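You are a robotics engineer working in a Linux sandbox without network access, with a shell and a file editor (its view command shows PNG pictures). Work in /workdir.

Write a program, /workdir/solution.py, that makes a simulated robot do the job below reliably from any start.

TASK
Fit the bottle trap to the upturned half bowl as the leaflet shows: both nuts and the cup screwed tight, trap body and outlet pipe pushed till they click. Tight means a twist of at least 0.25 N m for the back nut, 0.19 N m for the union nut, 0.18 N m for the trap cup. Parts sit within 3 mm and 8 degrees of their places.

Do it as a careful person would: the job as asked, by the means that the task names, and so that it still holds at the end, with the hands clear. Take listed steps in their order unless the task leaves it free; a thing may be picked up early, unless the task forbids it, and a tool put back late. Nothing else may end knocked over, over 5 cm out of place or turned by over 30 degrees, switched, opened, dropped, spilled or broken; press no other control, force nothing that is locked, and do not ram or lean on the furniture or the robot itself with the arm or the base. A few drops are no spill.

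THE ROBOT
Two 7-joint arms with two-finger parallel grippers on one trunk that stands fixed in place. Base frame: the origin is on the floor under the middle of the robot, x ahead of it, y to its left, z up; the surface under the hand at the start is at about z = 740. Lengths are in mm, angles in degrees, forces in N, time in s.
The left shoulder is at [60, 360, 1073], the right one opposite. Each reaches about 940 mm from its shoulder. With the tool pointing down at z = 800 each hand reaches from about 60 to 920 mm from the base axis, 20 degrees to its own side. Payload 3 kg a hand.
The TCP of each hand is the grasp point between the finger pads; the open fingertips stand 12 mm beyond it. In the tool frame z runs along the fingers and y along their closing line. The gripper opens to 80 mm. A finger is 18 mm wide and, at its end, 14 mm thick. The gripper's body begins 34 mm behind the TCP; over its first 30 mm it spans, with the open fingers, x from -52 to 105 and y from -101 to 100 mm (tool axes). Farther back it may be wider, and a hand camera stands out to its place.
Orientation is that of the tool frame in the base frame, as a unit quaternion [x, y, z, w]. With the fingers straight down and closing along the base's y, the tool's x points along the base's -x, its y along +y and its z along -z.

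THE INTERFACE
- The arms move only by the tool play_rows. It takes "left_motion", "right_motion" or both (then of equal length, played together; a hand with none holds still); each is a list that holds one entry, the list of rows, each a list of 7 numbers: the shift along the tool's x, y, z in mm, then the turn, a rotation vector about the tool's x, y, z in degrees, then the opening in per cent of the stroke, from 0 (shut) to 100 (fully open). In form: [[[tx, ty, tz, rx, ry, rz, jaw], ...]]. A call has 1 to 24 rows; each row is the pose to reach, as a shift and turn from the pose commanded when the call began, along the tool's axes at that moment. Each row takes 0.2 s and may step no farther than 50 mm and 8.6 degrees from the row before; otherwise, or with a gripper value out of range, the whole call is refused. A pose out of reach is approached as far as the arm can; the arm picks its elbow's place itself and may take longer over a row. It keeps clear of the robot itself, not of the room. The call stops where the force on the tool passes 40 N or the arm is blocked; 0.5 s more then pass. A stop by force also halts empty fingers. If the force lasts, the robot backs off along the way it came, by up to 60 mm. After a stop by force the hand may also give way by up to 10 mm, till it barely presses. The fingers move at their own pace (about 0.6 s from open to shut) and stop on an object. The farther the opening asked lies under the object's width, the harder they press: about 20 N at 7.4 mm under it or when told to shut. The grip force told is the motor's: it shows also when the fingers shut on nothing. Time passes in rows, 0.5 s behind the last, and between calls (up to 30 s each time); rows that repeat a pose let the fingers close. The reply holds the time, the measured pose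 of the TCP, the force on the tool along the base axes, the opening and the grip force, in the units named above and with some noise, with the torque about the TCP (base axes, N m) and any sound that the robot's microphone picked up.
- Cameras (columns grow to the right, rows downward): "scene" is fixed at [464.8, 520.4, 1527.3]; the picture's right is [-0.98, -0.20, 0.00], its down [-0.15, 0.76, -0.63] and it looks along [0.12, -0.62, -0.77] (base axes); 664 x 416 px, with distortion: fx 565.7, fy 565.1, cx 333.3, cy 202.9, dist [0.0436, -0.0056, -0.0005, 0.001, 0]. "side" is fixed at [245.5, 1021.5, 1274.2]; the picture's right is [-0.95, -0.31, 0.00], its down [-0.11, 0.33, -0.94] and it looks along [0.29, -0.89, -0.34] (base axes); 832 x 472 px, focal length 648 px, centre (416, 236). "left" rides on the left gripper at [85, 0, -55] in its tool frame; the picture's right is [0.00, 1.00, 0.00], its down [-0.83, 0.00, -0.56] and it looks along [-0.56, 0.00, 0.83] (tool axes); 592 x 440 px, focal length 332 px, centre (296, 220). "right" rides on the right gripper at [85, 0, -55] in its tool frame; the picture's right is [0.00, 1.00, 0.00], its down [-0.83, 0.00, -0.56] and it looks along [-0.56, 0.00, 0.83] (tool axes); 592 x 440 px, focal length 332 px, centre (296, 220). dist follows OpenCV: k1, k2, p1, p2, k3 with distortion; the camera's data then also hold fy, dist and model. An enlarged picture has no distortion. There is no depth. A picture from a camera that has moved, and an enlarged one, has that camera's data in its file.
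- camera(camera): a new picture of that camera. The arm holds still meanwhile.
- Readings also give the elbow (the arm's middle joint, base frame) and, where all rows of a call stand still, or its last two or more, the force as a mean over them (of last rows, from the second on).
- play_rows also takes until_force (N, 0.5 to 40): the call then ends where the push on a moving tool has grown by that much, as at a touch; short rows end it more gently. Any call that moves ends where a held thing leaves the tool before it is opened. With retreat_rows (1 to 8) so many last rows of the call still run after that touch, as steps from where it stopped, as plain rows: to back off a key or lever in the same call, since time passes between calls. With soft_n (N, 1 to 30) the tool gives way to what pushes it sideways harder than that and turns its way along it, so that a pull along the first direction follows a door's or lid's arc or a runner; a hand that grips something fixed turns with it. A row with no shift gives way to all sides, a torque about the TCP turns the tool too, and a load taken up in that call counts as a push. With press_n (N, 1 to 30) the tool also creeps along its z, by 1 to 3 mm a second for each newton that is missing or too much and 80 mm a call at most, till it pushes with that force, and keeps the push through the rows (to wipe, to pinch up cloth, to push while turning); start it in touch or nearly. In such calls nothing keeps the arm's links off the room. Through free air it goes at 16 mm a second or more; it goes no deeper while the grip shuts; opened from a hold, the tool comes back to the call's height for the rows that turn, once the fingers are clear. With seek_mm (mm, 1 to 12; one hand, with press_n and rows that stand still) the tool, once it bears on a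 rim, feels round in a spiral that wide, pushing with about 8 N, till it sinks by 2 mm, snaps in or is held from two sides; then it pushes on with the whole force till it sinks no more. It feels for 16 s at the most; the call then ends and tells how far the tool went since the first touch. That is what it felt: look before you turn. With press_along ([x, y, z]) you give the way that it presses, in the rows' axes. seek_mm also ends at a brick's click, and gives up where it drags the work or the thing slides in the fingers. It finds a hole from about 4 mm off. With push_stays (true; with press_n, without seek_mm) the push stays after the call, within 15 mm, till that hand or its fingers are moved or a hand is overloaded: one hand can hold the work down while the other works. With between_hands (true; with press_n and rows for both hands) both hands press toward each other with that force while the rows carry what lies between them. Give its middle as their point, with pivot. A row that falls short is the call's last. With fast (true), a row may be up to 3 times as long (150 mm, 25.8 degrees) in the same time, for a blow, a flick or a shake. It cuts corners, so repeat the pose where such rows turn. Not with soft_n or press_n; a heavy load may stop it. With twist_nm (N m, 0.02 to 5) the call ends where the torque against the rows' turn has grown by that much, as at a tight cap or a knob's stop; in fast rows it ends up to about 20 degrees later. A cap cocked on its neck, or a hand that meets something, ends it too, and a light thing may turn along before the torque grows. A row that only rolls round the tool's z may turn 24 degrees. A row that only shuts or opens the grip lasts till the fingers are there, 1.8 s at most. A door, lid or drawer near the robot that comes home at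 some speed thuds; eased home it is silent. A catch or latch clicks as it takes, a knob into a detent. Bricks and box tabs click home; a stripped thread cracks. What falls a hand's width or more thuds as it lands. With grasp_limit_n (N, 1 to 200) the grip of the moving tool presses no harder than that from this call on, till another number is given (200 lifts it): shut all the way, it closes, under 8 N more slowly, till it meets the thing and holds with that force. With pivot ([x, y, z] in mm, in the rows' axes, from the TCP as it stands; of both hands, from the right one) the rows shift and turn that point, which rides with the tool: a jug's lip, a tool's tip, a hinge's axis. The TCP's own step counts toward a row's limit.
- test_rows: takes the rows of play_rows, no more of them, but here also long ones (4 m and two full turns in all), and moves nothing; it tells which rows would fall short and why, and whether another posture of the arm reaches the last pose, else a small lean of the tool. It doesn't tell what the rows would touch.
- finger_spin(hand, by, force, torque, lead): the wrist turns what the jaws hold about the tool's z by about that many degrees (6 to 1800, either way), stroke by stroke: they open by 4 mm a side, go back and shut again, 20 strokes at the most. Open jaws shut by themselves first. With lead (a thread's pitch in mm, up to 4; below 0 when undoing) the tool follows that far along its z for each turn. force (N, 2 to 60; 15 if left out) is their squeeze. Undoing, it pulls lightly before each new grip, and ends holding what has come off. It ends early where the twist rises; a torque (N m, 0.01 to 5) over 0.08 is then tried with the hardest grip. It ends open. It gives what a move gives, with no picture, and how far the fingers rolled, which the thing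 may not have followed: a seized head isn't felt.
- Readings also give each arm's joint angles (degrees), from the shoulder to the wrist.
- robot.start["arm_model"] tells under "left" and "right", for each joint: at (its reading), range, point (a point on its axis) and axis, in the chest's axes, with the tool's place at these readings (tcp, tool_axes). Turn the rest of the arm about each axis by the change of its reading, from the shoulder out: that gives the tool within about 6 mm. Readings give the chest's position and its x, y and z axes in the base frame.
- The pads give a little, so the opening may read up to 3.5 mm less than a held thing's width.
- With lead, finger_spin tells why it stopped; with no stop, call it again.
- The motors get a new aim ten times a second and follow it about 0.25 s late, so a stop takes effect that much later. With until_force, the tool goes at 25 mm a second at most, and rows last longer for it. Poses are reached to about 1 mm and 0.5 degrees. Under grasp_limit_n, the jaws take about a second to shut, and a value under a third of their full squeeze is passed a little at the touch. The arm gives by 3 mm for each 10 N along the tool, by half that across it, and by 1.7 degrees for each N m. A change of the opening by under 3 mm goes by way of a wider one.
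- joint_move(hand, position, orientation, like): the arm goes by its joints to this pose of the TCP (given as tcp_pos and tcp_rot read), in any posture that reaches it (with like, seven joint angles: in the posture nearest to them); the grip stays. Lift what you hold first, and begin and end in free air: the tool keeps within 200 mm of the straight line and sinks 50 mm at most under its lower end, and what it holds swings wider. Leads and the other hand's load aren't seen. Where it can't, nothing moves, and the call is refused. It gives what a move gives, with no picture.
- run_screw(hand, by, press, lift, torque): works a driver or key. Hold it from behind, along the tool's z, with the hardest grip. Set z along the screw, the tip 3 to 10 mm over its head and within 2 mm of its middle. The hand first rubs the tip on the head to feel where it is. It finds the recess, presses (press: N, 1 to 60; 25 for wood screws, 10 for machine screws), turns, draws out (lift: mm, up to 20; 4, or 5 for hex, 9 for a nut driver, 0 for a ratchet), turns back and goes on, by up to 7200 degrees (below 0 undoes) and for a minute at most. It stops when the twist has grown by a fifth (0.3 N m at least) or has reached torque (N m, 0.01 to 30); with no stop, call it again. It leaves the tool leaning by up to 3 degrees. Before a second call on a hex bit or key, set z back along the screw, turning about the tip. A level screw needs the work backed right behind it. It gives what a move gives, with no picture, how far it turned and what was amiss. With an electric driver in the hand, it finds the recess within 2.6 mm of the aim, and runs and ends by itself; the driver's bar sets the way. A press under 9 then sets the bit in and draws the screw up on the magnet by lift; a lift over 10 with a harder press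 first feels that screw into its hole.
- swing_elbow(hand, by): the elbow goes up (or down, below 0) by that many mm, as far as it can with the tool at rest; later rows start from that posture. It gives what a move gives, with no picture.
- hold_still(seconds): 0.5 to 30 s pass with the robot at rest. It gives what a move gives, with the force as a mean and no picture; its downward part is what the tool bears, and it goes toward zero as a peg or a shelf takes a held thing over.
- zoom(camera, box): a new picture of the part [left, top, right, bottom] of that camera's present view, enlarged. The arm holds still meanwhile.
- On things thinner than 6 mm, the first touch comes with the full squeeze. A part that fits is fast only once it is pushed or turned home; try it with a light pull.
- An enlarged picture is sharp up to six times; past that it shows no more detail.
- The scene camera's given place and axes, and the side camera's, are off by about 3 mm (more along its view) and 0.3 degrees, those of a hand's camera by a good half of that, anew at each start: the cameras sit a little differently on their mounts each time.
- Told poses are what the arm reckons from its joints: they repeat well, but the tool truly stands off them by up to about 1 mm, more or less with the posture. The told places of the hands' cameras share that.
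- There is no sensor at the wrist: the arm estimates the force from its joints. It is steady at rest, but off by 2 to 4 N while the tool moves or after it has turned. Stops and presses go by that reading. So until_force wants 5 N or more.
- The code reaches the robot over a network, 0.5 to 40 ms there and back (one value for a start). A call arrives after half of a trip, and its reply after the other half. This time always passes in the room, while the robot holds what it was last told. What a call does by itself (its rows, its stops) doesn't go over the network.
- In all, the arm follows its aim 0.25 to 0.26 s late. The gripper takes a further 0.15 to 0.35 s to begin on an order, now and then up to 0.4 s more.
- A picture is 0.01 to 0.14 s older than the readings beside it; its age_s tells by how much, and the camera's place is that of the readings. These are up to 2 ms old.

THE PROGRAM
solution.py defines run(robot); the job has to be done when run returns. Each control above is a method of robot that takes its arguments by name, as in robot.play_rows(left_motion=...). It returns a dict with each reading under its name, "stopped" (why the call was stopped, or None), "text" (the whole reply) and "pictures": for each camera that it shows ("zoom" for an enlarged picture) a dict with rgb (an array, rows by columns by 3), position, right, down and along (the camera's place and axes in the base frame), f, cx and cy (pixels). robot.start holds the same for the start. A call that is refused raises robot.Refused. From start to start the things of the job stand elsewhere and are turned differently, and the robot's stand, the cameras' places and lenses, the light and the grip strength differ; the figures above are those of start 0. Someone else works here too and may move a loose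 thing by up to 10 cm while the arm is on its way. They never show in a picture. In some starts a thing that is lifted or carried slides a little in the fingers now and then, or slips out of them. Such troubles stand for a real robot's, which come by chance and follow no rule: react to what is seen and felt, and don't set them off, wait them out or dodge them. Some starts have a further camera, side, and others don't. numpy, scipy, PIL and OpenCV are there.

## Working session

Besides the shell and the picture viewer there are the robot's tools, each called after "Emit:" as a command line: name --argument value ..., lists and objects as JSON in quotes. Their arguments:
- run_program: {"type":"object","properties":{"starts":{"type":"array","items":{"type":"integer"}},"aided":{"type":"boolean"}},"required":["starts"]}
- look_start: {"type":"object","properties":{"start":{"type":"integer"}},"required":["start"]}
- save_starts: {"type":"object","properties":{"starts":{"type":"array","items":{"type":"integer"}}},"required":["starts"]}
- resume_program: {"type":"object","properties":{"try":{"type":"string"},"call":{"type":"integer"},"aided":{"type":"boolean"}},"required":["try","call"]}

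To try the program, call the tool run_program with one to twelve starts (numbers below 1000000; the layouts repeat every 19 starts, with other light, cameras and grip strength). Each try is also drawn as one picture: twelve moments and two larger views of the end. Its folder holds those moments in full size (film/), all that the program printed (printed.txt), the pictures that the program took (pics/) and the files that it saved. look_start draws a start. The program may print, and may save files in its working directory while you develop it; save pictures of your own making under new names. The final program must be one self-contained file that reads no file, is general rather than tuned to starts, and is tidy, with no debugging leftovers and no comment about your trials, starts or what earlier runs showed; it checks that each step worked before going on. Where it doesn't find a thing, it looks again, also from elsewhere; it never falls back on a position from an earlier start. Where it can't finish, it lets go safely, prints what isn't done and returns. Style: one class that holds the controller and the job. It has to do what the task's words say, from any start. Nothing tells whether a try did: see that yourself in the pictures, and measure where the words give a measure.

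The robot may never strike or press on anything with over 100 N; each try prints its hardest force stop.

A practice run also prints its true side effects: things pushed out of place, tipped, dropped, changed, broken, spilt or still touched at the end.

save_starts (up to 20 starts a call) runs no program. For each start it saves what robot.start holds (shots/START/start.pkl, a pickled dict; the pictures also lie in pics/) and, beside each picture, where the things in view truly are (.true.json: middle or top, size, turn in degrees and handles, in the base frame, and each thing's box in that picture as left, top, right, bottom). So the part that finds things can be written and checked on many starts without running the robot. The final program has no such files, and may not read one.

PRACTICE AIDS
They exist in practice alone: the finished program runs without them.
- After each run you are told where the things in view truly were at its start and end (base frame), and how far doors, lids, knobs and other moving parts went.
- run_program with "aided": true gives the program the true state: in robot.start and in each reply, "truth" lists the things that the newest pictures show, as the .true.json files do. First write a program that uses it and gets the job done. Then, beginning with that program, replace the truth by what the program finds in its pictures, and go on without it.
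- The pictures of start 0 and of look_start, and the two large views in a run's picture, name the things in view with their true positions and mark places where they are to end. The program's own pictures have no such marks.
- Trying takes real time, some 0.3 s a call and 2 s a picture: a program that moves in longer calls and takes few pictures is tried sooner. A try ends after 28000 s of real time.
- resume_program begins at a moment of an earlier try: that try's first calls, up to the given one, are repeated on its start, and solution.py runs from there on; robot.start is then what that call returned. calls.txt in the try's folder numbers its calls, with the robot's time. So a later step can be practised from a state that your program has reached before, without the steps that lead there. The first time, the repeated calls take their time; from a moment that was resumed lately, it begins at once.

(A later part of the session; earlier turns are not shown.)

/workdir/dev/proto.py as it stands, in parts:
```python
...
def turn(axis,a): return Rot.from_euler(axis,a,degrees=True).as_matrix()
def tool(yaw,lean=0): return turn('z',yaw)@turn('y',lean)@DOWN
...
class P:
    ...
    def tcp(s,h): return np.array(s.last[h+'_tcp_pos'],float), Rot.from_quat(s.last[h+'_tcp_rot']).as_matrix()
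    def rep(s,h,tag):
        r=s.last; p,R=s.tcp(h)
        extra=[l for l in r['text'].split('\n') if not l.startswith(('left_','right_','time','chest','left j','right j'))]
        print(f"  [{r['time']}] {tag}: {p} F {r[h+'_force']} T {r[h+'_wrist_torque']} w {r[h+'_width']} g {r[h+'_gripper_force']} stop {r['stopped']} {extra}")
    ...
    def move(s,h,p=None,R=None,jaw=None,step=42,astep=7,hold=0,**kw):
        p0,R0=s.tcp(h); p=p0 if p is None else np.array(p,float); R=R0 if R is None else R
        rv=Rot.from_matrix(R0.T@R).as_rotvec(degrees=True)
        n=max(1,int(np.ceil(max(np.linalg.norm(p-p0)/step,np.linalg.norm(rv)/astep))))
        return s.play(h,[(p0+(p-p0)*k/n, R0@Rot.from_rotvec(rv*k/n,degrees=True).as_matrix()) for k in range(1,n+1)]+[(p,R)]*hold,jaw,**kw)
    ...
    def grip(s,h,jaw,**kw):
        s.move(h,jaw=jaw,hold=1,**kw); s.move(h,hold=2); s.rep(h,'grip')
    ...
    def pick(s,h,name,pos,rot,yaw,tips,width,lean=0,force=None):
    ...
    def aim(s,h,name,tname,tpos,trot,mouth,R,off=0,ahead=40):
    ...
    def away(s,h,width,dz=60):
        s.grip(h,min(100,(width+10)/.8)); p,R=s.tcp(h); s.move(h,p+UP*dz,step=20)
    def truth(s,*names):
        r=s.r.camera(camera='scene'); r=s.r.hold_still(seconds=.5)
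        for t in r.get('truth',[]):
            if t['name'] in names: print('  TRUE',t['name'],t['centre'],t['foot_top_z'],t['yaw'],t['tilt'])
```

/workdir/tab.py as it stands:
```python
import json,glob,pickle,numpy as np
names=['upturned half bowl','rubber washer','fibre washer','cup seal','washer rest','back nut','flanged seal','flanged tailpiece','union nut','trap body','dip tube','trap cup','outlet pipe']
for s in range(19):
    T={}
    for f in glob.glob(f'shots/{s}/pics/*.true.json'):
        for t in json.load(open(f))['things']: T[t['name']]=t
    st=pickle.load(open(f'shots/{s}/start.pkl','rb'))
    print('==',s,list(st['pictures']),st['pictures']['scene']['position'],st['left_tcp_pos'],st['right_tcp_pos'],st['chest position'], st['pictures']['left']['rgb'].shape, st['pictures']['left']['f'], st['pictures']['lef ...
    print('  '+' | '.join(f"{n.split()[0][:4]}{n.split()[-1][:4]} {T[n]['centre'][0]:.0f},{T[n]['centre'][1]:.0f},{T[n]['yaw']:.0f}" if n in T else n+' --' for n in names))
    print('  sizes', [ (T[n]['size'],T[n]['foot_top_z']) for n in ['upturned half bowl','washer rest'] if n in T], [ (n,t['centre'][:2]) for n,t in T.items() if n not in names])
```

```bash
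cd /workdir; cat runs/009_start0/printed.txt | cut -c1-330; tail -20 runs/009_start0/calls.txt
```

```text
  fit1  waste: [603.29 -73.34 811.23] d [ 1.29 -0.34  1.23] axis [-0.  0.] score 0.85
  fit2  waste: [602.51 -72.01 811.26] d [0.51 0.99 1.26] axis [ 0. -0.] score 0.82
  fit3  waste: [600.99 -72.66 811.09] d [-1.01  0.34  1.09] axis [-0. -0.] score 0.84
  fit4  waste: [601.79 -74.3  811.53] d [-0.21 -1.3   1.53] axis [-0. -0.] score 0.73
cal right [np.float64(-1.129), np.float64(-0.956), np.float64(0.833), np.float64(-0.027), np.float64(-0.015), np.float64(0.006), np.float64(602.174), np.float64(-73.22), np.float64(846.054)] 2.3529445867926704
  fit5  waste: [604.95 -71.78 809.68] d [ 2.95  1.22 -0.32] axis [0. 0.] score 0.80
  fit6  waste: [604.   -76.07 809.95] d [ 2.   -3.07 -0.05] axis [-0.  0.] score 0.77
  fit7  waste: [599.52 -76.3  809.94] d [-2.48 -3.3  -0.06] axis [ 0. -0.] score 0.81
  fit8  waste: [599.16 -71.88 810.22] d [-2.84  1.12  0.22] axis [-0.  0.] score 0.75
cal left [np.float64(2.974), np.float64(-1.896), np.float64(-1.285), np.float64(-0.055), np.float64(-0.128), np.float64(-0.122), np.float64(601.863), np.float64(-73.591), np.float64(846.008)] 3.1416046916833973
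PICK rubber washer
  fit9 pre rubber washer: [630.16 102.68 748.48] d [-0.84 -0.32 -0.52] axis [ 0. -0.] score 0.73
  [49.8] exact 3 err [-0.46 -0.18 -0.58]: [629.7 102.5 767.9] F [0.6, -1.4, -2.1] T [-0.23, 0.55, -0.25] w 72.0 g 0.1 stop None []
  [51.1] down: [630.1 102.5 758.1] F [-1.2, 0.2, 0.3] T [-0.03, -0.17, 0.07] w 72.0 g 0.0 stop None []
  [54.0] grip: [630.1 102.5 758.2] F [-1.4, -0.1, 0.0] T [-0.11, -0.26, 0.05] w 59.1 g 20.3 stop None []
  held [0.21 0.03 9.72]
  [56.1] lifted: [629.6 102.6 889.4] F [-0.8, 0.3, -0.9] T [0.0, -0.24, 0.13] w 59.1 g 20.3 stop None []
  fit10 hand rubber washer: [ 602.68 -113.67  865.96] d [ 0.12 -0.61  0.29] axis [ 0.18 -0.76] score 0.55
  held [-0.4   0.15  9.44] [-0.61  0.12 -0.29]
  fit11 target waste: [601.85 -73.57 809.76] d [-0.15 -0.57 -0.24] axis [ 0. -0.] score 0.78
  [65.5] exact 3 err [0.5  0.28 0.01]: [602.2 -72.9 857.2] F [0.3, 0.4, -0.8] T [-0.08, 0.0, 0.06] w 59.1 g 19.7 stop None []
  [67.5] on: [600.9 -73.3 822.7] F [-1.0, 0.5, 0.8] T [-0.01, -0.25, -0.07] w 59.1 g 19.9 stop None []
  [69.9] grip: [601.  -73.2 822.7] F [-0.5, 0.2, 1.6] T [0.0, -0.07, 0.09] w 70.3 g 0.1 stop None []
  TRUE upturned half bowl [602.0, -73.0, 793.0] [740.0, 846.0] -88.0 0
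  TRUE rubber washer [602.0, -73.0, 812.0] [810.0, 815.0] -89.0 0
PICK fibre washer
  fit12 pre fibre washer: [718.35  90.85 748.76] d [-1.65 -0.15 -0.24] axis [0. 0.] score 0.75
  [81.8] exact 3 err [ 0.45  0.45 -0.76]: [718.8  91.3 766. ] F [-0.2, -0.2, 0.1] T [0.2, -0.12, -0.04] w 72.2 g 0.0 stop None []
  [83.0] down: [718.3  90.  758.7] F [-0.1, -1.4, 0.6] T [0.06, -0.09, -0.17] w 72.2 g 0.0 stop None []
  [86.0] grip: [718.2  90.  758.7] F [0.3, -1.1, 0.9] T [0.01, -0.08, -0.1] w 59.1 g 19.6 stop None []
  held [0.83 0.04 9.95]
  [88.0] lifted: [718.2  90.3 889.6] F [0.0, -0.5, -0.7] T [0.08, 0.02, 0.01] w 59.1 g 20.3 stop None []
  fit13 hand fibre washer: [ 602.42 -112.63  865.56] d [ 0.38 -0.24  0.31] axis [-0.63  0.22] score 0.62
  held [0.6  0.42 9.64] [-0.24  0.38 -0.31]
  fit14 target waste: [601.87 -73.7  809.66] d [-0.13 -0.7  -0.34] axis [-0. -0.] score 0.75
  [97.2] exact 3 err [-0.25  0.3   0.4 ]: [601.2 -74.  857.7] F [0.6, 0.5, 0.0] T [-0.17, 0.1, -0.03] w 59.1 g 20.2 stop None []
  [99.0] on: [601.4 -73.9 828.2] F [-0.7, -0.3, 1.3] T [-0.05, -0.3, -0.06] w 59.1 g 19.8 stop None []
  [101.4] grip: [601.4 -73.9 828.3] F [-1.0, -0.1, 1.1] T [-0.05, -0.38, -0.09] w 70.0 g 0.1 stop None []
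  TRUE upturned half bowl [602.0, -73.0, 793.0] [740.0, 846.0] -88.0 0
  TRUE fibre washer [602.0, -73.0, 816.0] [815.0, 818.0] -90.0 0
PICK back nut
  fit15 pre back nut: [529.58 151.15 740.24] d [-0.42  0.15  0.24] axis [0. 0.] score 0.77
  [114.4] exact 3 err [-0.68 -0.75 -0.24]: [528.9 150.4 769. ] F [-0.6, -0.4, 1.4] T [0.07, -0.15, -0.03] w 68.9 g 0.0 stop None []
  [115.9] down: [529.9 152.  756.3] F [-0.2, -0.8, 0.1] T [0.09, 0.06, 0.04] w 68.9 g 0.0 stop None []
  [118.6] grip: [529.9 151.2 756.2] F [0.1, -0.6, -0.6] T [0.05, -0.02, 0.09] w 56.0 g 20.3 stop None []
  held [-0.1  -0.32 15.96]
  [120.7] lifted: [529.7 152.1 895. ] F [0.5, -1.0, -1.1] T [0.03, 0.07, 0.08] w 56.0 g 20.3 stop None []
  fit16 hand back nut: [ 602.25 -115.16  865.77] d [ 0.42 -1.56 -0.67] axis [0.43 1.2 ] score 0.68
  held [-1.66  0.1  16.63] [-1.56  0.42  0.67]
  fit17 target waste: [601.91 -73.83 809.81] d [-0.09 -0.83 -0.19] axis [-0. -0.] score 0.76
  [131.6] exact 3 err [ 0.49  0.47 -0.14]: [602.3 -71.7 864.3] F [-0.3, 0.1, -0.8] T [-0.06, -0.11, 0.14] w 56.0 g 20.5 stop None []
  [134.6] on: [602.  -72.6 843.3] F [0.1, -1.2, 1.2] T [0.28, 0.06, -0.09] w 56.0 g 19.7 stop stopped in row 12 (left hand): the force on the tool changed by as much as was asked; the commanded pose now lies on the row's line, as far along as the tool got ["stopped in row 12 (left hand): the force on the tool changed by as much 
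  TRUE upturned half bowl [602.0, -73.0, 793.0] [740.0, 846.0] -88.0 0
  TRUE back nut [602.0, -73.0, 834.0] [827.0, 841.0] -101.0 0
  [163.9] spin: [602.1 -73.1 840.6] F [-0.3, -0.5, -0.2] T [0.08, 0.04, -0.05] w 71.1 g 0.0 stop None ['fingers rolled: 360.0', 'strokes: 4']
  TRUE upturned half bowl [602.0, -73.0, 793.0] [740.0, 846.0] -88.0 0
  TRUE back nut [602.0, -73.0, 832.0] [825.0, 839.0] -100.0 0
  [193.5] spin: [602.2 -72.3 838.7] F [-0.2, -0.8, -0.5] T [0.01, 0.11, -0.07] w 71.1 g 0.1 stop None ['fingers rolled: 360.0', 'strokes: 4']
  TRUE upturned half bowl [602.0, -72.0, 793.0] [740.0, 846.0] -88.0 0
  TRUE back nut [602.0, -72.0, 830.0] [823.0, 837.0] -101.0 0
94 120.7 s play_rows
95 121.4 s play_rows
96 123.9 s play_rows
97 123.9 s zoom
98 124.1 s zoom
99 125.6 s play_rows
100 127.1 s play_rows
101 128.2 s play_rows
102 129.4 s play_rows
103 130.5 s play_rows
104 131.6 s play_rows
105 134.6 s play_rows
106 134.6 s camera
107 135.7 s hold_still
108 163.9 s finger_spin
109 163.9 s camera
110 164.9 s hold_still
111 193.5 s finger_spin
112 193.5 s camera
113 194.5 s hold_still
```

View /workdir/start0/pics/000_scene.png

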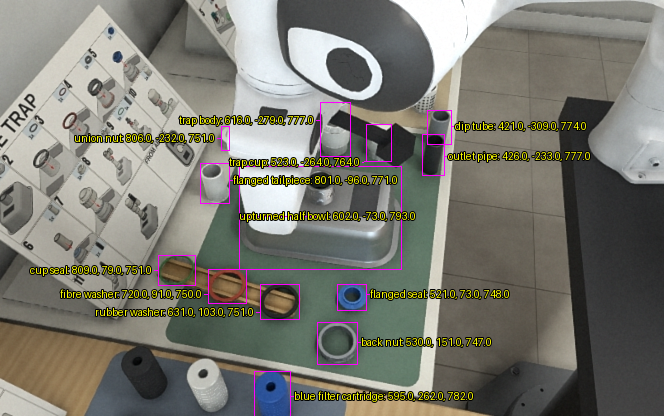

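```bash
cd /workdir; python3 tab.py; cat shots/0/pics/000_scene.true.json | head -c 3000; ls runs/009_start0
```

```text
== 0 ['scene', 'right', 'left', 'side'] [ 464.8  520.4 1527.3] [570.1, 149.3, 1101.1] [633.4, -295.7, 1051.8] [0.1, -0.0, 1073.1] (440, 592, 3) 332.3 None
  uptubowl 602,-73,-88 | rubbwash 631,103,-98 | fibrwash 720,91,-98 | cupseal 809,79,-98 | washer rest -- | backnut 530,151,-100 | flanseal 521,73,-90 | flantail 801,-96,15 | unionut 806,-232,-10 | trapbody 616,-279,-85 | diptube 421,-309,-123 | trapcup 523,-264,-5 | outlpipe 426,-233,-80
  sizes [([174.0, 274.0, 106.0], [740.0, 846.0])] [('sump seal', [555.0, -405.0]), ('flat screen', [695.0, -405.0]), ('seal rest', [555.0, -405.0]), ('blue filter cartridge', [595.0, 262.0])]
== 1 ['scene', 'right', 'left', 'side'] [-112.4  821.  1575.4] [502.6, 257.6, 1113.5] [502.2, -179.4, 1119.5] [0.0, 0.1, 1073.0] (440, 592, 3) 332.3 None
  uptubowl 640,61,-80 | rubbwash 541,254,-92 | fibrwash 631,251,-92 | cupseal 721,247,-92 | washrest 631,251,-92 | backnut 424,151,3 | flanseal 464,250,71 | flantail 781,-104,-83 | unionut 784,-187,-35 | trapbody 621,-200,179 | diptube 650,-120,122 | trapcup 472,-219,-70 | outlpipe 433,-11,15
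  sizes [([174.0, 274.0, 106.0], [740.0, 846.0]), ([34.0, 236.0, 9.0], [740.0, 749.0])] [('blue filter cartridge', [595.0, 362.0]), ('fine filter', [457.0, -305.0]), ('white filter cartridge', [685.0, 362.0])]
== 2 ['scene', 'right', 'left', 'side'] [ 368.4 -755.7 1358.1] [588.4, 279.8, 1031.7] [507.1, -211.3, 1034.7] [0.1, 0.1, 1073.0] (440, 592, 3) 332.3 None
  uptubowl 660,-15,-90 | rubbwash 580,205,-92 | fibrwash 670,202,-92 | cupseal 760,199,-92 | washer rest -- | backnut 486,175,30 | flanseal 470,-46,144 | flantail 467,-216,-106 | unionut 796,-222,109 | trapbody 619,-153,-5 | diptube 513,-282,82 | trapcup 604,-262,-105 | outlpipe 755,125,111
  sizes [([174.0, 274.0, 106.0], [740.0, 846.0])] [('blue filter cartridge', [645.0, 312.0]), ('outlet elbow', [620.0, 392.0]), ('white filter cartridge', [735.0, 312.0]), ('fine filter', [507.0, -355.0])]
== 3 ['scene', 'right', 'left', 'side'] [ 169.3 -969.5 1634.9] [507.4, 249.0, 1115.1] [637.2, -219.8, 1064.0] [-0.1, -0.2, 1072.9] (440, 592, 3) 332.3 None
  uptubowl 610,-15,-90 | rubbwash 609,144,-92 | fibrwash 699,142,-92 | cupseal 789,139,-92 | washer rest -- | backnut 463,146,165 | flanseal 407,-19,151 | flantail 803,3,-108 | unionut 775,-199,-101 | trapbody 650,-195,-100 | diptube 525,-257,74 | trapcup 545,-161,29 | outlpipe 406,-248,-96
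  sizes [([174.0, 274.0, 106.0], [740.0, 846.0])] [('blue filter cartridge', [595.0, 312.0]), ('sump seal', [555.0, -355.0]), ('flat screen', [695.0, -355.0]), ('seal rest', [555.0, -355.0])]
== 4 ['scene', 'right', 'left', 'side'] [ 219.  -693.3 1505.8] [620.7, 180.4, 1110.2] [522.5, -196.2, 1130.0] [-0.0, 0.1, 1073.0] (440, 592, 3) 332.3 None
  uptubowl 621,-41,-85 | rubbwash 601,135,-91 | fibrwash 691,134,-91 | cupseal 781,132,-91 | washrest 691,134,-91 | backnut 484,138,37 | flanseal 419,23,109 | flantail 750,-177,0 | unionut 683,-289,140 | trapbody 449,-220,86 | diptube 581,-215,106 | trapcup 565,-309,-20 | outlpipe 435,-320,155
  sizes [([174.0, 274.0, 106.0], [740.0, 846.0]), ([34.0, 236.0, 9.0], [740.0, 749.0])] [('blue filter cartridge', [595.0, 262.0]), ('white filter cartridge', [685.0, 262.0]), ('black filter cartridge', [775.0, 262.0])]
== 5 ['scene', 'right', 'left', 'side'] [ 958.4 -889.2 1753.5] [533.4, 144.4, 1040.8] [456.6, -246.5, 1043.2] [0.0, -0.0, 1072.9] (440, 592, 3) 332.3 None
  uptubowl 667,-83,-89 | rubbwash 573,146,-92 | fibrwash 663,142,-92 | cupseal 753,139,-92 | washrest 663,142,-92 | backnut 470,132,75 | flanseal 666,55,17 | flantail 753,-220,77 | unionut 815,-318,-1 | trapbody 649,-283,-87 | diptube 462,23,43 | trapcup 469,-117,-173 | outlpipe 444,-265,-150
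  sizes [([174.0, 274.0, 106.0], [740.0, 846.0]), ([34.0, 236.0, 9.0], [740.0, 749.0])] [('blue filter cartridge', [595.0, 262.0]), ('fine filter', [457.0, -405.0]), ('white filter cartridge', [685.0, 262.0])]
== 6 ['scene', 'right', 'left', 'side'] [  107.9 -1362.3  1843.8] [524.7, 225.1, 1063.4] [505.7, -284.2, 1107.4] [-0.1, 0.0, 1073.0] (440, 592, 3) 332.3 None
  uptubowl 681,-23,-87 | rubbwash 634,203,-88 | fibrwash 724,205,-88 | cupseal 814,208,-88 | washer rest -- | backnut 543,189,-74 | flanseal 499,-7,176 | flantail 781,-158,-3 | unionut 866,-279,-114 | trapbody 676,-212,-80 | diptube 572,113,-105 | trapcup 526,-267,-129 | outlpipe 492,-145,156
  sizes [([174.0, 274.0, 106.0], [740.0, 846.0])] [('blue filter cartridge', [645.0, 312.0]), ('fine filter', [507.0, -355.0]), ('outlet elbow', [620.0, 393.0]), ('white filter cartridge', [735.0, 312.0])]
== 7 ['scene', 'right', 'left', 'side'] [ 296.3 -756.7 1400.6] [616.9, 151.5, 1044.4] [607.0, -294.4, 1108.0] [0.1, 0.1, 1073.0] (440, 592, 3) 332.3 None
  uptubowl 685,-23,-91 | rubbwash 599,157,-92 | fibrwash 689,154,-92 | cupseal 778,150,-92 | washrest 689,154,-92 | backnut 504,113,-92 | flanseal 461,-141,-161 | flantail 788,-201,-60 | unionut 780,-314,-88 | trapbody 686,-208,-112 | diptube 502,-29,117 | trapcup 558,-308,-118 | outlpipe 545,-171,-145
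  sizes [([174.0, 274.0, 106.0], [740.0, 846.0]), ([34.0, 236.0, 9.0], [740.0, 749.0])] [('blue filter cartridge', [645.0, 262.0]), ('white filter cartridge', [735.0, 262.0]), ('outlet elbow', [620.0, 343.0])]
== 8 ['scene', 'right', 'left', 'side'] [ 877.9  507.  1547.3] [498.2, 154.7, 1112.9] [584.9, -374.0, 1058.6] [-0.0, 0.1, 1073.2] (440, 592, 3) 332.3 None
  uptubowl 662,-63,-89 | rubbwash 562,143,-106 | fibrwash 648,118,-106 | cupseal 735,94,-106 | washer rest -- | backnut 466,44,-12 | flanseal 468,-93,113 | flantail 852,-217,-56 | unionut 865,-330,-91 | trapbody 714,-280,-70 | diptube 629,-242,-179 | trapcup 570,-310,98 | outlpipe 561,-206,-58
  sizes [([174.0, 274.0, 106.0], [740.0, 846.0])] [('fine filter', [507.0, -405.0]), ('sump seal', [605.0, -405.0]), ('seal rest', [605.0, -405.0]), ('blue nozzle', [587.0, -515.0])]
== 9 ['scene', 'right', 'left', 'side'] [ 177.2 -904.  1648.5] [550.9, 248.2, 1076.0] [669.2, -192.6, 1090.0] [-0.0, -0.0, 1073.2] (440, 592, 3) 332.3 None
  uptubowl 631,-26,-93 | rubbwash 557,209,-90 | fibrwash 647,209,-90 | cupseal 737,209,-90 | washrest 647,209,-90 | backnut 462,123,-111 | flanseal 643,130,-173 | flantail 739,-160,80 | unionut 833,-259,-41 | trapbody 635,-189,-90 | diptube 548,-165,-98 | trapcup 527,-278,94 | outlpipe 459,-192,153
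  sizes [([174.0, 274.0, 106.0], [740.0, 846.0]), ([34.0, 236.0, 9.0], [740.0, 749.0])] [('blue filter cartridge', [595.0, 312.0]), ('white filter cartridge', [685.0, 312.0]), ('outlet elbow', [570.0, 393.0])]
== 10 ['scene', 'right', 'left', 'side'] [ 799.3  581.5 1580.9] [518.8, 279.8, 1089.8] [507.4, -184.5, 1102.6] [0.1, -0.0, 1073.2] (440, 592, 3) 332.3 None
  uptubowl 650,61,-81 | rubbwash 661,254,-89 | fibrwash 751,255,-89 | cupseal 841,256,-89 | washer rest -- | backnut 428,155,64 | flanseal 452,-36,57 | flantail 751,-95,-165 | unionut 759,-212,-89 | trapbody 644,-176,-83 | diptube 422,39,-60 | trapcup 511,-177,140 | outlpipe 426,-196,-172
  sizes [([174.0, 274.0, 106.0], [740.0, 846.0])] [('blue filter cartridge', [595.0, 362.0]), ('fine filter', [457.0, -305.0]), ('white filter cartridge', [685.0, 362.0]), ('outlet elbow', [570.0, 443.0])]
== 11 ['scene', 'right', 'left', 'side'] [ 174.6  572.6 1434.7] [554.8, 245.4, 1121.9] [612.0, -282.6, 1110.6] [0.1, -0.0, 1072.9] (440, 592, 3) 332.3 None
  uptubowl 635,-24,86 | rubbwash 551,140,-87 | fibrwash 641,144,-87 | cupseal 730,148,-87 | washer rest -- | backnut 418,139,-139 | flanseal 439,-73,62 | flantail 734,-171,-98 | unionut 742,-267,-93 | trapbody 621,-207,173 | diptube 441,-171,64 | trapcup 475,-266,-22 | outlpipe 571,-315,59
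  sizes [([174.0, 274.0, 106.0], [740.0, 846.0])] [('blue filter cartridge', [595.0, 262.0]), ('white filter cartridge', [685.0, 262.0]), ('outlet elbow', [570.0, 342.0]), ('sump seal', [555.0, -405.0])]
== 12 ['scene', 'right', 'left', 'side'] [ 956.   358.7 1563.4] [515.9, 206.0, 1130.4] [586.1, -325.2, 1034.6] [0.1, 0.0, 1073.0] (440, 592, 3) 332.3 None
  uptubowl 648,-41,-80 | rubbwash 539,155,-88 | fibrwash 629,157,-88 | cupseal 719,160,-88 | washer rest -- | backnut 396,120,-86 | flanseal 418,-18,-112 | flantail 738,-199,64 | unionut 750,-306,-83 | trapbody 635,-261,-95 | diptube 544,-206,-64 | trapcup 506,-305,-66 | outlpipe 460,-123,164
  sizes [([174.0, 274.0, 106.0], [740.0, 846.0])] [('sump seal', [555.0, -405.0]), ('seal rest', [555.0, -405.0]), ('fine filter', [457.0, -405.0]), ('flat screen', [695.0, -405.0])]
== 13 ['scene', 'right', 'left', 'side'] [ 163.4 -596.6 1395.6] [475.9, 270.4, 1047.3] [582.1, -225.2, 1087.8] [-0.1, -0.1, 1073.0] (440, 592, 3) 332.3 None
  uptubowl 638,49,-93 | rubbwash 525,225,-83 | fibrwash 614,235,-83 | cupseal 703,246,-83 | washrest 614,235,-83 | backnut 429,249,-25 | flanseal 441,155,-177 | flantail 770,-130,154 | unionut 430,-206,-58 | trapbody 675,-122,71 | diptube 451,69,-53 | trapcup 460,-119,3 | outlpipe 533,-182,-3
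  sizes [([174.0, 274.0, 106.0], [740.0, 846.0]), ([34.0, 236.0, 9.0], [740.0, 749.0])] [('blue filter cartridge', [595.0, 362.0]), ('outlet elbow', [570.0, 443.0]), ('sump seal', [555.0, -305.0])]
== 14 ['scene', 'right', 'left', 'side'] [ 383.1  497.7 1400. ] [407.0, 49.7, 1084.3] [490.0, -342.8, 1060.7] [-0.0, -0.1, 1072.9] (440, 592, 3) 332.3 None
  uptubowl 723,-170,-89 | rubbwash 654,42,-89 | fibrwash 744,43,-89 | cupseal 834,45,-89 | washer rest -- | backnut 544,62,-24 | flanseal 539,-28,103 | flantail 864,-337,-78 | unionut 553,-332,-124 | trapbody 762,-368,-77 | diptube 716,-32,-144 | trapcup 550,-435,98 | outlpipe 534,-142,26
  sizes [([174.0, 274.0, 106.0], [740.0, 846.0])] [('fine filter', [557.0, -505.0]), ('sump seal', [655.0, -505.0]), ('seal rest', [655.0, -505.0]), ('blue filter cartridge', [695.0, 162.0])]
== 15 ['scene', 'right', 'left', 'side'] [ 341.3 -774.4 1443.6] [670.3, 184.9, 1038.9] [558.2, -331.5, 1031.1] [-0.0, 0.2, 1072.8] (440, 592, 3) 332.3 None
  uptubowl 622,-165,-92 | rubbwash 540,48,-88 | fibrwash 630,51,-88 | cupseal 720,55,-88 | washer rest -- | backnut 440,-12,-180 | flanseal 542,-28,-104 | flantail 750,-305,-79 | unionut 748,-382,-92 | trapbody 646,-357,-97 | diptube 557,-395,-165 | trapcup 458,-393,86 | outlpipe 442,-278,102
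  sizes [([174.0, 274.0, 106.0], [740.0, 846.0])] [('white filter cartridge', [685.0, 162.0]), ('blue filter cartridge', [595.0, 162.0]), ('black filter cartridge', [775.0, 162.0]), ('end stopper', [655.0, 230.0])]
== 16 ['scene', 'right', 'left', 'side'] [ 742.4 -492.8 1602.7] [543.8, 321.8, 1118.6] [517.3, -153.0, 1084.5] [-0.1, 0.0, 1072.9] (440, 592, 3) 332.3 None
  uptubowl 610,-15,-90 | rubbwash 580,200,-89 | fibrwash 670,202,-89 | cupseal 760,203,-89 | washer rest -- | backnut 441,149,93 | flanseal 735,118,113 | flantail 734,-165,-88 | unionut 727,-247,-91 | trapbody 654,-176,-91 | diptube 419,-32,-26 | trapcup 515,-251,87 | outlpipe 564,-154,89
  sizes [([174.0, 274.0, 106.0], [740.0, 846.0])] [('blue filter cartridge', [595.0, 312.0]), ('outlet elbow', [570.0, 392.0]), ('white filter cartridge', [685.0, 312.0]), ('fine filter', [457.0, -355.0])]
== 17 ['scene', 'right', 'left', 'side'] [ 223.5 -812.5 1666.2] [560.6, 320.3, 1074.5] [581.2, -208.6, 1130.1] [-0.1, -0.1, 1073.0] (440, 592, 3) 332.3 None
  uptubowl 660,35,-90 | rubbwash 586,239,-86 | fibrwash 676,246,-86 | cupseal 765,252,-86 | washrest 676,246,-86 | backnut 481,192,31 | flanseal 670,172,85 | flantail 735,-121,-86 | unionut 803,-203,149 | trapbody 636,-175,-92 | diptube 507,-116,41 | trapcup 511,-219,-26 | outlpipe 482,7,-166
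  sizes [([174.0, 274.0, 106.0], [740.0, 846.0]), ([34.0, 236.0, 9.0], [740.0, 749.0])] [('blue filter cartridge', [645.0, 362.0]), ('outlet elbow', [620.0, 443.0]), ('white filter cartridge', [735.0, 362.0])]
== 18 ['scene', 'right', 'left', 'side'] [ 712.7 -682.  1603.4] [616.4, 187.6, 1093.9] [567.0, -395.9, 1068.2] [0.1, 0.1, 1073.0] (440, 592, 3) 332.3 None
  uptubowl 751,-108,-89 | rubbwash 613,69,-96 | fibrwash 703,59,-96 | cupseal 792,50,-96 | washer rest -- | backnut 541,-31,6 | flanseal 537,-254,78 | flantail 852,-267,-180 | unionut 848,-357,-77 | trapbody 744,-277,-96 | diptube 569,-183,-136 | trapcup 638,-372,-89 | outlpipe 563,-382,-103
  sizes [([174.0, 274.0, 106.0], [740.0, 846.0])] [('fine filter', [557.0, -455.0]), ('blue filter cartridge', [695.0, 212.0]), ('sump seal', [655.0, -455.0]), ('seal rest', [655.0, -455.0])]
{"time_s": 0.0, "things": [{"name": "upturned half bowl", "centre": [602.0, -73.0, 793.0], "size": [174.0, 274.0, 106.0], "yaw": -88.0, "tilt": 0, "foot_top_z": [740.0, 846.0], "box": [239, 166, 401, 269]}, {"name": "rubber washer", "centre": [631.0, 103.0, 751.0], "size": [60.0, 60.0, 5.0], "yaw": -98.0, "tilt": 0, "foot_top_z": [749.0, 754.0], "box": [260, 284, 299, 319]}, {"name": "fibre washer", "centre": [720.0, 91.0, 750.0], "size": [60.0, 60.0, 3.0], "yaw": -98.0, "tilt": 0, "foot_top_z": [749.0, 752.0], "box": [208, 269, 246, 303]}, {"name": "flanged seal", "centre": [521.0, 73.0, 748.0], "size": [45.0, 45.0, 17.0], "yaw": -90.0, "tilt": 0, "foot_top_z": [740.0, 757.0], "box": [337, 284, 366, 310]}, {"name": "flanged tailpiece", "centre": [801.0, -96.0, 771.0], "size": [45.0, 45.0, 62.0], "yaw": 15.0, "tilt": 0, "foot_top_z": [740.0, 802.0], "box": [200, 163, 229, 203]}, {"name": "dip tube", "centre": [421.0, -309.0, 774.0], "size":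 [36.0, 36.0, 68.0], "yaw": -123.0, "tilt": 0, "foot_top_z": [740.0, 808.0], "box": [427, 110, 451, 144]}, {"name": "cup seal", "centre": [809.0, 79.0, 751.0], "size": [57.0, 57.0, 3.0], "yaw": -98.0, "tilt": 0, "foot_top_z": [749.0, 752.0], "box": [158, 255, 195, 285]}, {"name": "back nut", "centre": [530.0, 151.0, 747.0], "size": [60.0, 60.0, 14.0], "yaw": -100.0, "tilt": 0, "foot_top_z": [740.0, 754.0], "box": [317, 322, 357, 364]}, {"name": "union nut", "centre": [806.0, -232.0, 751.0], "size": [56.0, 56.0, 21.0], "yaw": -10.0, "tilt": 0, "foot_top_z": [740.0, 761.0], "box": [221, 126, 229, 150]}, {"name": "trap body", "centre": [616.0, -279.0, 777.0], "size": [105.0, 57.0, 75.0], "yaw": -85.0, "tilt": 0, "foot_top_z": [740.0, 815.0], "box": [320, 102, 350, 156]}, {"name": "trap cup", "centre": [523.0, -264.0, 764.0], "size": [59.0, 59.0, 47.0], "yaw": -5.0, "tilt": 0, "foot_top_z": [740.0, 787.0], "box": [366, 124, 391, 161]}, {"name": "outlet pipe", "centre": [426.0, -233.0, 777.0], "size": [32.0, 32.0, 75.0], "yaw": -80.0, "tilt": 0, "foot_top_z": [740.0, 815.0], "box": [422, 134, 444, 175]}, {"name": "sump seal", "centre": [555.0, -405.0, 751.0], "size": [61.0, 61.0, 4.0], "yaw": -90.0, "tilt": 0, "foot_top_z": [749.0, 753.0]}, {"name": "flat screen", "centre": [695.0, -405.0, 750.0], "size": [84.0, 128.0, 20.0], "yaw": -90.0, "tilt": 0, "foot_top_z": [740.0, 760.0]}, {"name": "seal rest", "centre": [555.0, -405.0, 744.0], "size": [34.0, 66.0, 9.0], "yaw": -90.0, "tilt": 0, "foot_top_z": [740.0, 749.0]}, {"name": "blue filter cartridge", "centre": [595.0, 262.0, 782.0], "size": [41.0, 39.0, 84.0], "yaw": -90.0, "tilt": 0, "foot_top_z": [740.0, 824.0], "box": [254, 371, 290, 418]}]}calls.txt
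film
film.png
fit_01_waste.jpg
fit_02_waste.jpg
fit_03_waste.jpg
fit_04_waste.jpg
fit_05_waste.jpg
fit_06_waste.jpg
fit_07_waste.jpg
fit_08_waste.jpg
fit_09_rubber_washer.jpg
fit_10_rubber_washer.jpg
fit_11_waste.jpg
fit_12_fibre_washer.jpg
fit_13_fibre_washer.jpg
fit_14_waste.jpg
fit_15_back_nut.jpg
fit_16_back_nut.jpg
fit_17_waste.jpg
pics
printed.txt
solution.py
```

```bash
cd /workdir; cat > dev/run2.py <<'EOF'
def run(robot):
    s=P(robot); I=np.eye(3)
    s.mount['right']=np.array([-1.129,-0.956,0.833,-0.027,-0.015,0.006]); s.mount['left']=np.array([2.974,-1.896,-1.285,-0.055,-0.128,-0.122])
    W=np.array([602,-73,810.]); s.safe=900
    h='left'
    for k in range(3):
        s.last=robot.finger_spin(hand=h,by=720,lead=2.0,force=15,torque=0.4); s.rep(h,'spin'); print(s.last['text']); s.truth('back nut','upturned half bowl','fibre washer')
        if s.last['stopped'] or abs(s.last['fingers rolled'])<700: break
    s.away(h,60)
    n='flanged seal'; s.pick(h,n,np.array([521,73,740.]),I,-90,7,45)
    g,t=s.aim(h,n,'waste',W,I,36,tool(-90))
    s.move(h,g-UP*11,tool(-90),step=2,until_force=6); s.rep(h,'on'); s.away(h,46); s.truth(n,'upturned half bowl')
EOF
cat dev/vis.py dev/proto.py dev/run2.py > solution.py
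```

```text
(no output)
```

Emit:
resume_program --try "runs/009_start0" --call 113 --aided true

```text
start 0: the program ran to its end; ended at 298 s after 39 calls; force stops 0; side effects: none; picture: runs/010_start0/film.png
truly, at the start (base frame, mm): upturned half bowl middle [602.0, -73.0, 793.0], turned -88.0 degrees; rubber washer middle [631.0, 103.0, 751.0], turned -98.0 degrees; fibre washer middle [720.0, 91.0, 750.0], turned -98.0 degrees; flanged seal middle [521.0, 73.0, 748.0], turned -90.0 degrees; flanged tailpiece middle [801.0, -96.0, 771.0], turned 15.0 degrees; dip tube middle [421.0, -309.0, 774.0], turned -123.0 degrees; cup seal middle [809.0, 79.0, 751.0], turned -98.0 degrees; back nut middle [530.0, 151.0, 747.0], turned -100.0 degrees; union nut middle [806.0, -232.0, 751.0], turned -10.0 degrees; trap body middle [616.0, -279.0, 777.0], turned -85.0 degrees; trap cup middle [523.0, -264.0, 764.0], turned -5.0 degrees; outlet pipe middle [426.0, -233.0, 777.0], turned -80.0 degrees; sump seal middle [555.0, -405.0, 751.0], turned -90.0 degrees; flat screen middle [695.0, -405.0, 750.0], turned -90.0 degrees; seal rest middle [555.0, -405.0, 744.0], turned -90.0 degrees; blue filter cartridge middle [595.0, 262.0, 782.0], turned -90.0 degrees
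truly, at the end (base frame, mm): upturned half bowl middle [601.0, -70.0, 793.0], turned -90.0 degrees; rubber washer middle [601.0, -70.0, 812.0], turned -91.0 degrees; fibre washer middle [601.0, -70.0, 816.0], turned -92.0 degrees; flanged seal middle [601.0, -70.0, 845.0], turned -90.0 degrees; flanged tailpiece middle [801.0, -96.0, 771.0], turned 15.0 degrees; dip tube middle [421.0, -309.0, 774.0], turned -123.0 degrees; cup seal middle [808.0, 79.0, 751.0], turned -98.0 degrees; back nut middle [601.0, -70.0, 825.0], turned -109.0 degrees; union nut middle [806.0, -232.0, 751.0], turned -10.0 degrees; trap body middle [616.0, -279.0, 777.0], turned -85.0 degrees; trap cup middle [523.0, -264.0, 764.0], turned -5.0 degrees; outlet pipe middle [426.0, -233.0, 777.0], turned -80.0 degrees; washer rest middle [718.0, 91.0, 744.0], turned -98.0 degrees; fine filter middle [457.0, -405.0, 769.0], turned -90.0 degrees; blue filter cartridge middle [595.0, 262.0, 782.0], turned -90.0 degrees; sump seal middle [555.0, -405.0, 751.0], turned -90.0 degrees
5, -17.8, 47.8, -49.8]
left_elbow: [304.0, 228.0, 1244.9]
right_tcp_pos: [450.6, -400.3, 1098.3]
right_tcp_rot: [-0.004, 1.0, 0.002, 0.002]
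right_force: [0.7, 1.4, 0.6]
right_mean force: [0.76, 1.34, 0.62]
right_wrist_torque: [-0.29, 0.02, -0.09]
right_width: 80.1
right_gripper_force: 0.1
right_joint angles: [-18.3, -29.3, 11.0, 143.2, 6.1, 65.6, -11.5]
right_elbow: [-15.0, -319.0, 1388.0]
chest position: [0.1, -0.0, 1073.1]
chest axes: [[1.0, 0.0, 0.0], [0.0, 1.0, 0.0], [0.0, 0.0, 1.0]]
fingers rolled: 1.0
strokes: 2
stopped: the twist at the wrist rose to the torque asked for
  TRUE upturned half bowl [601.0, -70.0, 793.0] [740.0, 846.0] -90.0 0
  TRUE fibre washer [601.0, -70.0, 816.0] [815.0, 818.0] -92.0 0
  TRUE back nut [601.0, -70.0, 825.0] [818.0, 832.0] -109.0 0
  [265.4] grip: [601.  -72.3 835.1] F [0.2, -0.8, -0.8] T [0.27, -0.06, 0.08] w 70.3 g 0.0 stop None []
PICK flanged seal
  fit1 pre flanged seal: [520.8   72.69 740.21] d [-0.2  -0.31  0.21] axis [0. 0.] score 0.88
  [275.6] exact 3 err [-0.2   0.11 -0.91]: [520.6  72.8 771.2] F [-0.3, -0.4, 0.0] T [0.1, 0.0, -0.2] w 57.4 g 0.1 stop None []
  [277.0] down: [520.   73.1 759.4] F [0.9, 0.4, -0.8] T [-0.3, 0.1, 0.14] w 57.4 g 0.1 stop None []
  [279.9] grip: [520.1  73.2 759.4] F [0.9, 0.3, -0.6] T [-0.26, 0.11, 0.14] w 44.0 g 20.4 stop None []
  held [-0.43  0.73 19.19]
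  [282.2] lifted: [519.4  73.1 918.6] F [-0.9, 0.9, 0.0] T [-0.07, -0.06, 0.09] w 44.0 g 20.2 stop None []
  fit2 hand flanged seal: [ 602.   -113.    864.99] d [-0.56 -0.5  -0.42] axis [0.14 0.39] score 0.83
  held [-0.93  0.17 19.61] [-0.5  -0.56  0.42]
  fit3 target waste: [601.24 -70.68 809.51] d [-0.76  2.32 -0.49] axis [-0. -0.] score 0.75
  [291.4] exact 3 err [ 0.03 -0.15 -0.22]: [601.1 -69.9 866.9] F [0.8, 0.0, -0.8] T [0.06, 0.13, -0.02] w 44.0 g 19.4 stop None []
  [293.6] on: [601.4 -70.1 858.2] F [-0.6, 0.1, 0.5] T [-0.22, -0.11, 0.27] w 44.0 g 19.8 stop stopped in row 7 (left hand): the force on the tool changed by as much as was asked; the commanded pose now lies on the row's line, as far along as the tool got ["stopped in row 7 (left hand): the force on the tool changed by as much as was asked; the commanded pose now lies on the row's line, as far along as the tool got"]
  [295.8] grip: [601.4 -70.1 858.3] F [-0.9, -0.1, 0.5] T [-0.14, -0.15, 0.27] w 56.0 g 0.1 stop None []
  TRUE upturned half bowl [601.0, -70.0, 793.0] [740.0, 846.0] -90.0 0
  TRUE flanged seal [601.0, -70.0, 845.0] [837.0, 854.0] -90.0 0
```

```bash
cd /workdir; grep -v "^left_\|^right_\|^chest" runs/010_start0/printed.txt | cut -c1-400 | head -30; head -20 runs/010_start0/calls.txt; tail -5 runs/010_start0/calls.txt
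```

```text
  [248.2] spin: [601.1 -72.  835. ] F [-1.0, -0.6, -0.2] T [0.06, -0.01, -0.09] w 71.1 g 0.1 stop None ['fingers rolled: 720.0', 'strokes: 6']
time: 248.2
fingers rolled: 720.0
strokes: 6
  TRUE upturned half bowl [601.0, -71.0, 793.0] [740.0, 846.0] -89.0 0
  TRUE fibre washer [601.0, -70.0, 816.0] [815.0, 818.0] -91.0 0
  TRUE back nut [601.0, -71.0, 825.0] [818.0, 832.0] -102.0 0
  [261.7] spin: [601.  -72.3 835.1] F [0.4, -0.8, -0.7] T [0.32, -0.01, 0.05] w 71.4 g 0.1 stop the twist at the wrist rose to the torque asked for ['fingers rolled: 1.0', 'strokes: 2', 'stopped: the twist at the wrist rose to the torque asked for']
time: 261.7
fingers rolled: 1.0
strokes: 2
stopped: the twist at the wrist rose to the torque asked for
  TRUE upturned half bowl [601.0, -70.0, 793.0] [740.0, 846.0] -90.0 0
  TRUE fibre washer [601.0, -70.0, 816.0] [815.0, 818.0] -92.0 0
  TRUE back nut [601.0, -70.0, 825.0] [818.0, 832.0] -109.0 0
  [265.4] grip: [601.  -72.3 835.1] F [0.2, -0.8, -0.8] T [0.27, -0.06, 0.08] w 70.3 g 0.0 stop None []
PICK flanged seal
  fit1 pre flanged seal: [520.8   72.69 740.21] d [-0.2  -0.31  0.21] axis [0. 0.] score 0.88
  [275.6] exact 3 err [-0.2   0.11 -0.91]: [520.6  72.8 771.2] F [-0.3, -0.4, 0.0] T [0.1, 0.0, -0.2] w 57.4 g 0.1 stop None []
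  [277.0] down: [520.   73.1 759.4] F [0.9, 0.4, -0.8] T [-0.3, 0.1, 0.14] w 57.4 g 0.1 stop None []
  [279.9] grip: [520.1  73.2 759.4] F [0.9, 0.3, -0.6] T [-0.26, 0.11, 0.14] w 44.0 g 20.4 stop None []
  held [-0.43  0.73 19.19]
  [282.2] lifted: [519.4  73.1 918.6] F [-0.9, 0.9, 0.0] T [-0.07, -0.06, 0.09] w 44.0 g 20.2 stop None []
  fit2 hand flanged seal: [ 602.   -113.    864.99] d [-0.56 -0.5  -0.42] axis [0.14 0.39] score 0.83
  held [-0.93  0.17 19.61] [-0.5  -0.56  0.42]
  fit3 target waste: [601.24 -70.68 809.51] d [-0.76  2.32 -0.49] axis [-0. -0.] score 0.75
  [291.4] exact 3 err [ 0.03 -0.15 -0.22]: [601.1 -69.9 866.9] F [0.8, 0.0, -0.8] T [0.06, 0.13, -0.02] w 44.0 g 19.4 stop None []
  [293.6] on: [601.4 -70.1 858.2] F [-0.6, 0.1, 0.5] T [-0.22, -0.11, 0.27] w 44.0 g 19.8 stop stopped in row 7 (left hand): the force on the tool changed by as much as was asked; the commanded pose now lies on the row's line, as far along as the tool got ["stopped in row 7 (left hand): the force on the tool changed by as much as was asked; the commanded pose now lies on the row's line, as far alo
  [295.8] grip: [601.4 -70.1 858.3] F [-0.9, -0.1, 0.5] T [-0.14, -0.15, 0.27] w 56.0 g 0.1 stop None []
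  TRUE upturned half bowl [601.0, -70.0, 793.0] [740.0, 846.0] -90.0 0
1 2.0 s play_rows
2 5.5 s play_rows
3 5.5 s zoom
4 9.2 s play_rows
5 9.2 s zoom
6 12.8 s play_rows
7 12.9 s zoom
8 16.5 s play_rows
9 16.5 s zoom
10 19.6 s play_rows
11 22.5 s play_rows
12 26.2 s play_rows
13 26.2 s zoom
14 29.9 s play_rows
15 29.9 s zoom
16 33.5 s play_rows
17 33.5 s zoom
18 37.2 s play_rows
19 37.2 s zoom
20 40.2 s play_rows
148 294.7 s play_rows
149 295.8 s play_rows
150 297.0 s play_rows
151 297.0 s camera
152 298.0 s hold_still
```

```bash
cd /workdir; sed -n 112,125p runs/010_start0/calls.txt; cat > dev/run3.py <<'EOF'
def run(robot):
    s=P(robot); I=np.eye(3); h='left'
    s.rep(h,'start')
    # free turning: torque bias
    p,R=s.tcp(h)
    for a in (0,-3,-6,-9,-6,-3,0,3,6,9,6,0):
        s.move(h,p,turn('z',a)@R,hold=3); s.rep(h,f'free {a}')
    s.grip(h,0); p,R=s.tcp(h)
    for a in (0,-2,-4,-6,-8,-10,-13,-16,-20,-25,-30):
        s.move(h,p,turn('z',a)@R,hold=3); q,Q=s.tcp(h); s.rep(h,f'turn {a} got {Rot.from_matrix(Q@R.T).as_rotvec(degrees=True)}')
        if a in(0,-6,-10,-16,-20,-30): s.truth('back nut','upturned half bowl')
EOF
cat dev/vis.py dev/proto.py dev/run3.py > solution.py
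```

```text
112 193.5 s camera
113 194.5 s hold_still
114 248.2 s finger_spin
115 248.2 s camera
116 249.2 s hold_still
117 261.7 s finger_spin
118 261.8 s camera
119 262.8 s hold_still
120 264.2 s play_rows
121 265.4 s play_rows
122 266.5 s play_rows
123 267.2 s play_rows
124 268.5 s play_rows
125 270.1 s play_rows
```

Emit:
resume_program --try "runs/010_start0" --call 116 --aided true

```text
start 0: the program ran to its end; ended at 289 s after 37 calls; force stops 0; side effects: wa back is still touched; picture: runs/011_start0/film.png
truly, at the start (base frame, mm): upturned half bowl middle [602.0, -73.0, 793.0], turned -88.0 degrees; rubber washer middle [631.0, 103.0, 751.0], turned -98.0 degrees; fibre washer middle [720.0, 91.0, 750.0], turned -98.0 degrees; flanged seal middle [521.0, 73.0, 748.0], turned -90.0 degrees; flanged tailpiece middle [801.0, -96.0, 771.0], turned 15.0 degrees; dip tube middle [421.0, -309.0, 774.0], turned -123.0 degrees; cup seal middle [809.0, 79.0, 751.0], turned -98.0 degrees; back nut middle [530.0, 151.0, 747.0], turned -100.0 degrees; union nut middle [806.0, -232.0, 751.0], turned -10.0 degrees; trap body middle [616.0, -279.0, 777.0], turned -85.0 degrees; trap cup middle [523.0, -264.0, 764.0], turned -5.0 degrees; outlet pipe middle [426.0, -233.0, 777.0], turned -80.0 degrees; sump seal middle [555.0, -405.0, 751.0], turned -90.0 degrees; flat screen middle [695.0, -405.0, 750.0], turned -90.0 degrees; seal rest middle [555.0, -405.0, 744.0], turned -90.0 degrees; blue filter cartridge middle [595.0, 262.0, 782.0], turned -90.0 degrees
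truly, at the end (base frame, mm): upturned half bowl middle [602.0, -71.0, 793.0], turned -103.0 degrees; rubber washer middle [602.0, -71.0, 812.0], turned -105.0 degrees; fibre washer middle [602.0, -70.0, 816.0], turned -106.0 degrees; flanged seal middle [521.0, 73.0, 748.0], turned -90.0 degrees; flanged tailpiece middle [801.0, -96.0, 771.0], turned 15.0 degrees; dip tube middle [421.0, -309.0, 774.0], turned -123.0 degrees; cup seal middle [808.0, 79.0, 751.0], turned -98.0 degrees; back nut middle [602.0, -71.0, 825.0], turned -125.0 degrees; union nut middle [806.0, -232.0, 751.0], turned -10.0 degrees; trap body middle [616.0, -279.0, 777.0], turned -85.0 degrees; trap cup middle [523.0, -264.0, 764.0], turned -5.0 degrees; outlet pipe middle [426.0, -233.0, 777.0], turned -80.0 degrees; washer rest middle [718.0, 91.0, 744.0], turned -98.0 degrees; fine filter middle [457.0, -405.0, 769.0], turned -90.0 degrees; blue filter cartridge middle [595.0, 262.0, 782.0], turned -90.0 degrees; sump seal middle [555.0, -405.0, 751.0], turned -90.0 degrees
] w 71.1 g 0.1 stop None []
  [265.1] free 0: [600.5 -73.  835.1] F [0.4, 0.2, -0.3] T [0.08, 0.14, -0.01] w 71.1 g 0.0 stop None []
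  [268.1] grip: [600.5 -72.9 835.2] F [-2.1, 2.2, 1.8] T [0.15, 0.1, -0.3] w 56.0 g 19.9 stop None []
  [269.4] turn 0 got [0. 0. 0.]: [600.5 -72.9 835.2] F [-0.7, -0.4, -0.4] T [-0.12, -0.16, -0.14] w 56.0 g 20.2 stop None []
  TRUE upturned half bowl [601.0, -71.0, 793.0] [740.0, 846.0] -89.0 0
  TRUE back nut [601.0, -71.0, 825.0] [818.0, 832.0] -102.0 0
  [271.8] turn -2 got [-0.01  0.01 -1.94]: [600.4 -72.8 835.2] F [0.5, -0.2, 0.2] T [0.12, 0.28, 0.07] w 56.0 g 20.0 stop None []
  [273.1] turn -4 got [-0.02  0.17 -3.81]: [600.6 -72.6 835.1] F [-1.6, -0.6, -0.3] T [-0.12, -0.16, 0.14] w 56.0 g 19.9 stop None []
  [274.4] turn -6 got [ 0.13  0.02 -6.  ]: [600.8 -72.6 835.2] F [-1.1, 2.4, 1.5] T [0.08, 0.24, 0.04] w 56.0 g 19.8 stop None []
  TRUE upturned half bowl [601.0, -71.0, 793.0] [740.0, 846.0] -90.0 0
  TRUE back nut [601.0, -71.0, 825.0] [818.0, 832.0] -108.0 0
  [276.8] turn -8 got [ 0.12  0.02 -7.86]: [600.7 -72.8 835.2] F [0.0, 0.8, -0.7] T [-0.24, -0.03, 0.07] w 56.0 g 19.5 stop None []
  [278.2] turn -10 got [  0.11   0.03 -10.23]: [600.  -73.  835.2] F [0.7, 3.4, 0.7] T [0.0, 0.46, -0.06] w 56.0 g 20.4 stop None []
  TRUE upturned half bowl [600.0, -71.0, 793.0] [740.0, 846.0] -92.0 0
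  TRUE back nut [600.0, -71.0, 825.0] [818.0, 832.0] -112.0 0
  [280.6] turn -13 got [ -0.07   0.04 -13.16]: [600.7 -73.7 835. ] F [-0.5, -2.7, -0.2] T [-0.05, -0.04, -0.06] w 56.0 g 20.1 stop None []
  [281.9] turn -16 got [ -0.01  -0.03 -16.02]: [600.9 -71.9 835.1] F [-0.4, -0.2, -0.6] T [-0.39, -0.32, 0.07] w 56.0 g 20.2 stop None []
  TRUE upturned half bowl [601.0, -70.0, 793.0] [740.0, 846.0] -96.0 0
  TRUE back nut [601.0, -70.0, 825.0] [818.0, 832.0] -117.0 0
  [284.3] turn -20 got [ -0.03  -0.02 -19.71]: [600.3 -73.5 834.9] F [0.2, 1.7, -0.9] T [-0.21, 0.04, 0.01] w 56.3 g 20.3 stop None []
  TRUE upturned half bowl [601.0, -71.0, 793.0] [740.0, 846.0] -98.0 0
  TRUE back nut [601.0, -71.0, 825.0] [818.0, 832.0] -120.0 0
  [286.6] turn -25 got [ -0.05   0.01 -25.18]: [600.  -73.  835.1] F [-3.9, 0.4, -0.5] T [0.11, 0.27, 0.02] w 56.6 g 20.2 stop None []
  [288.0] turn -30 got [  0.    -0.22 -30.02]: [601.2 -72.5 835.2] F [-0.1, 0.7, -1.3] T [0.07, 0.39, 0.01] w 56.6 g 20.0 stop None []
  TRUE upturned half bowl [602.0, -71.0, 793.0] [740.0, 846.0] -103.0 0
  TRUE back nut [602.0, -71.0, 825.0] [818.0, 832.0] -125.0 0
```

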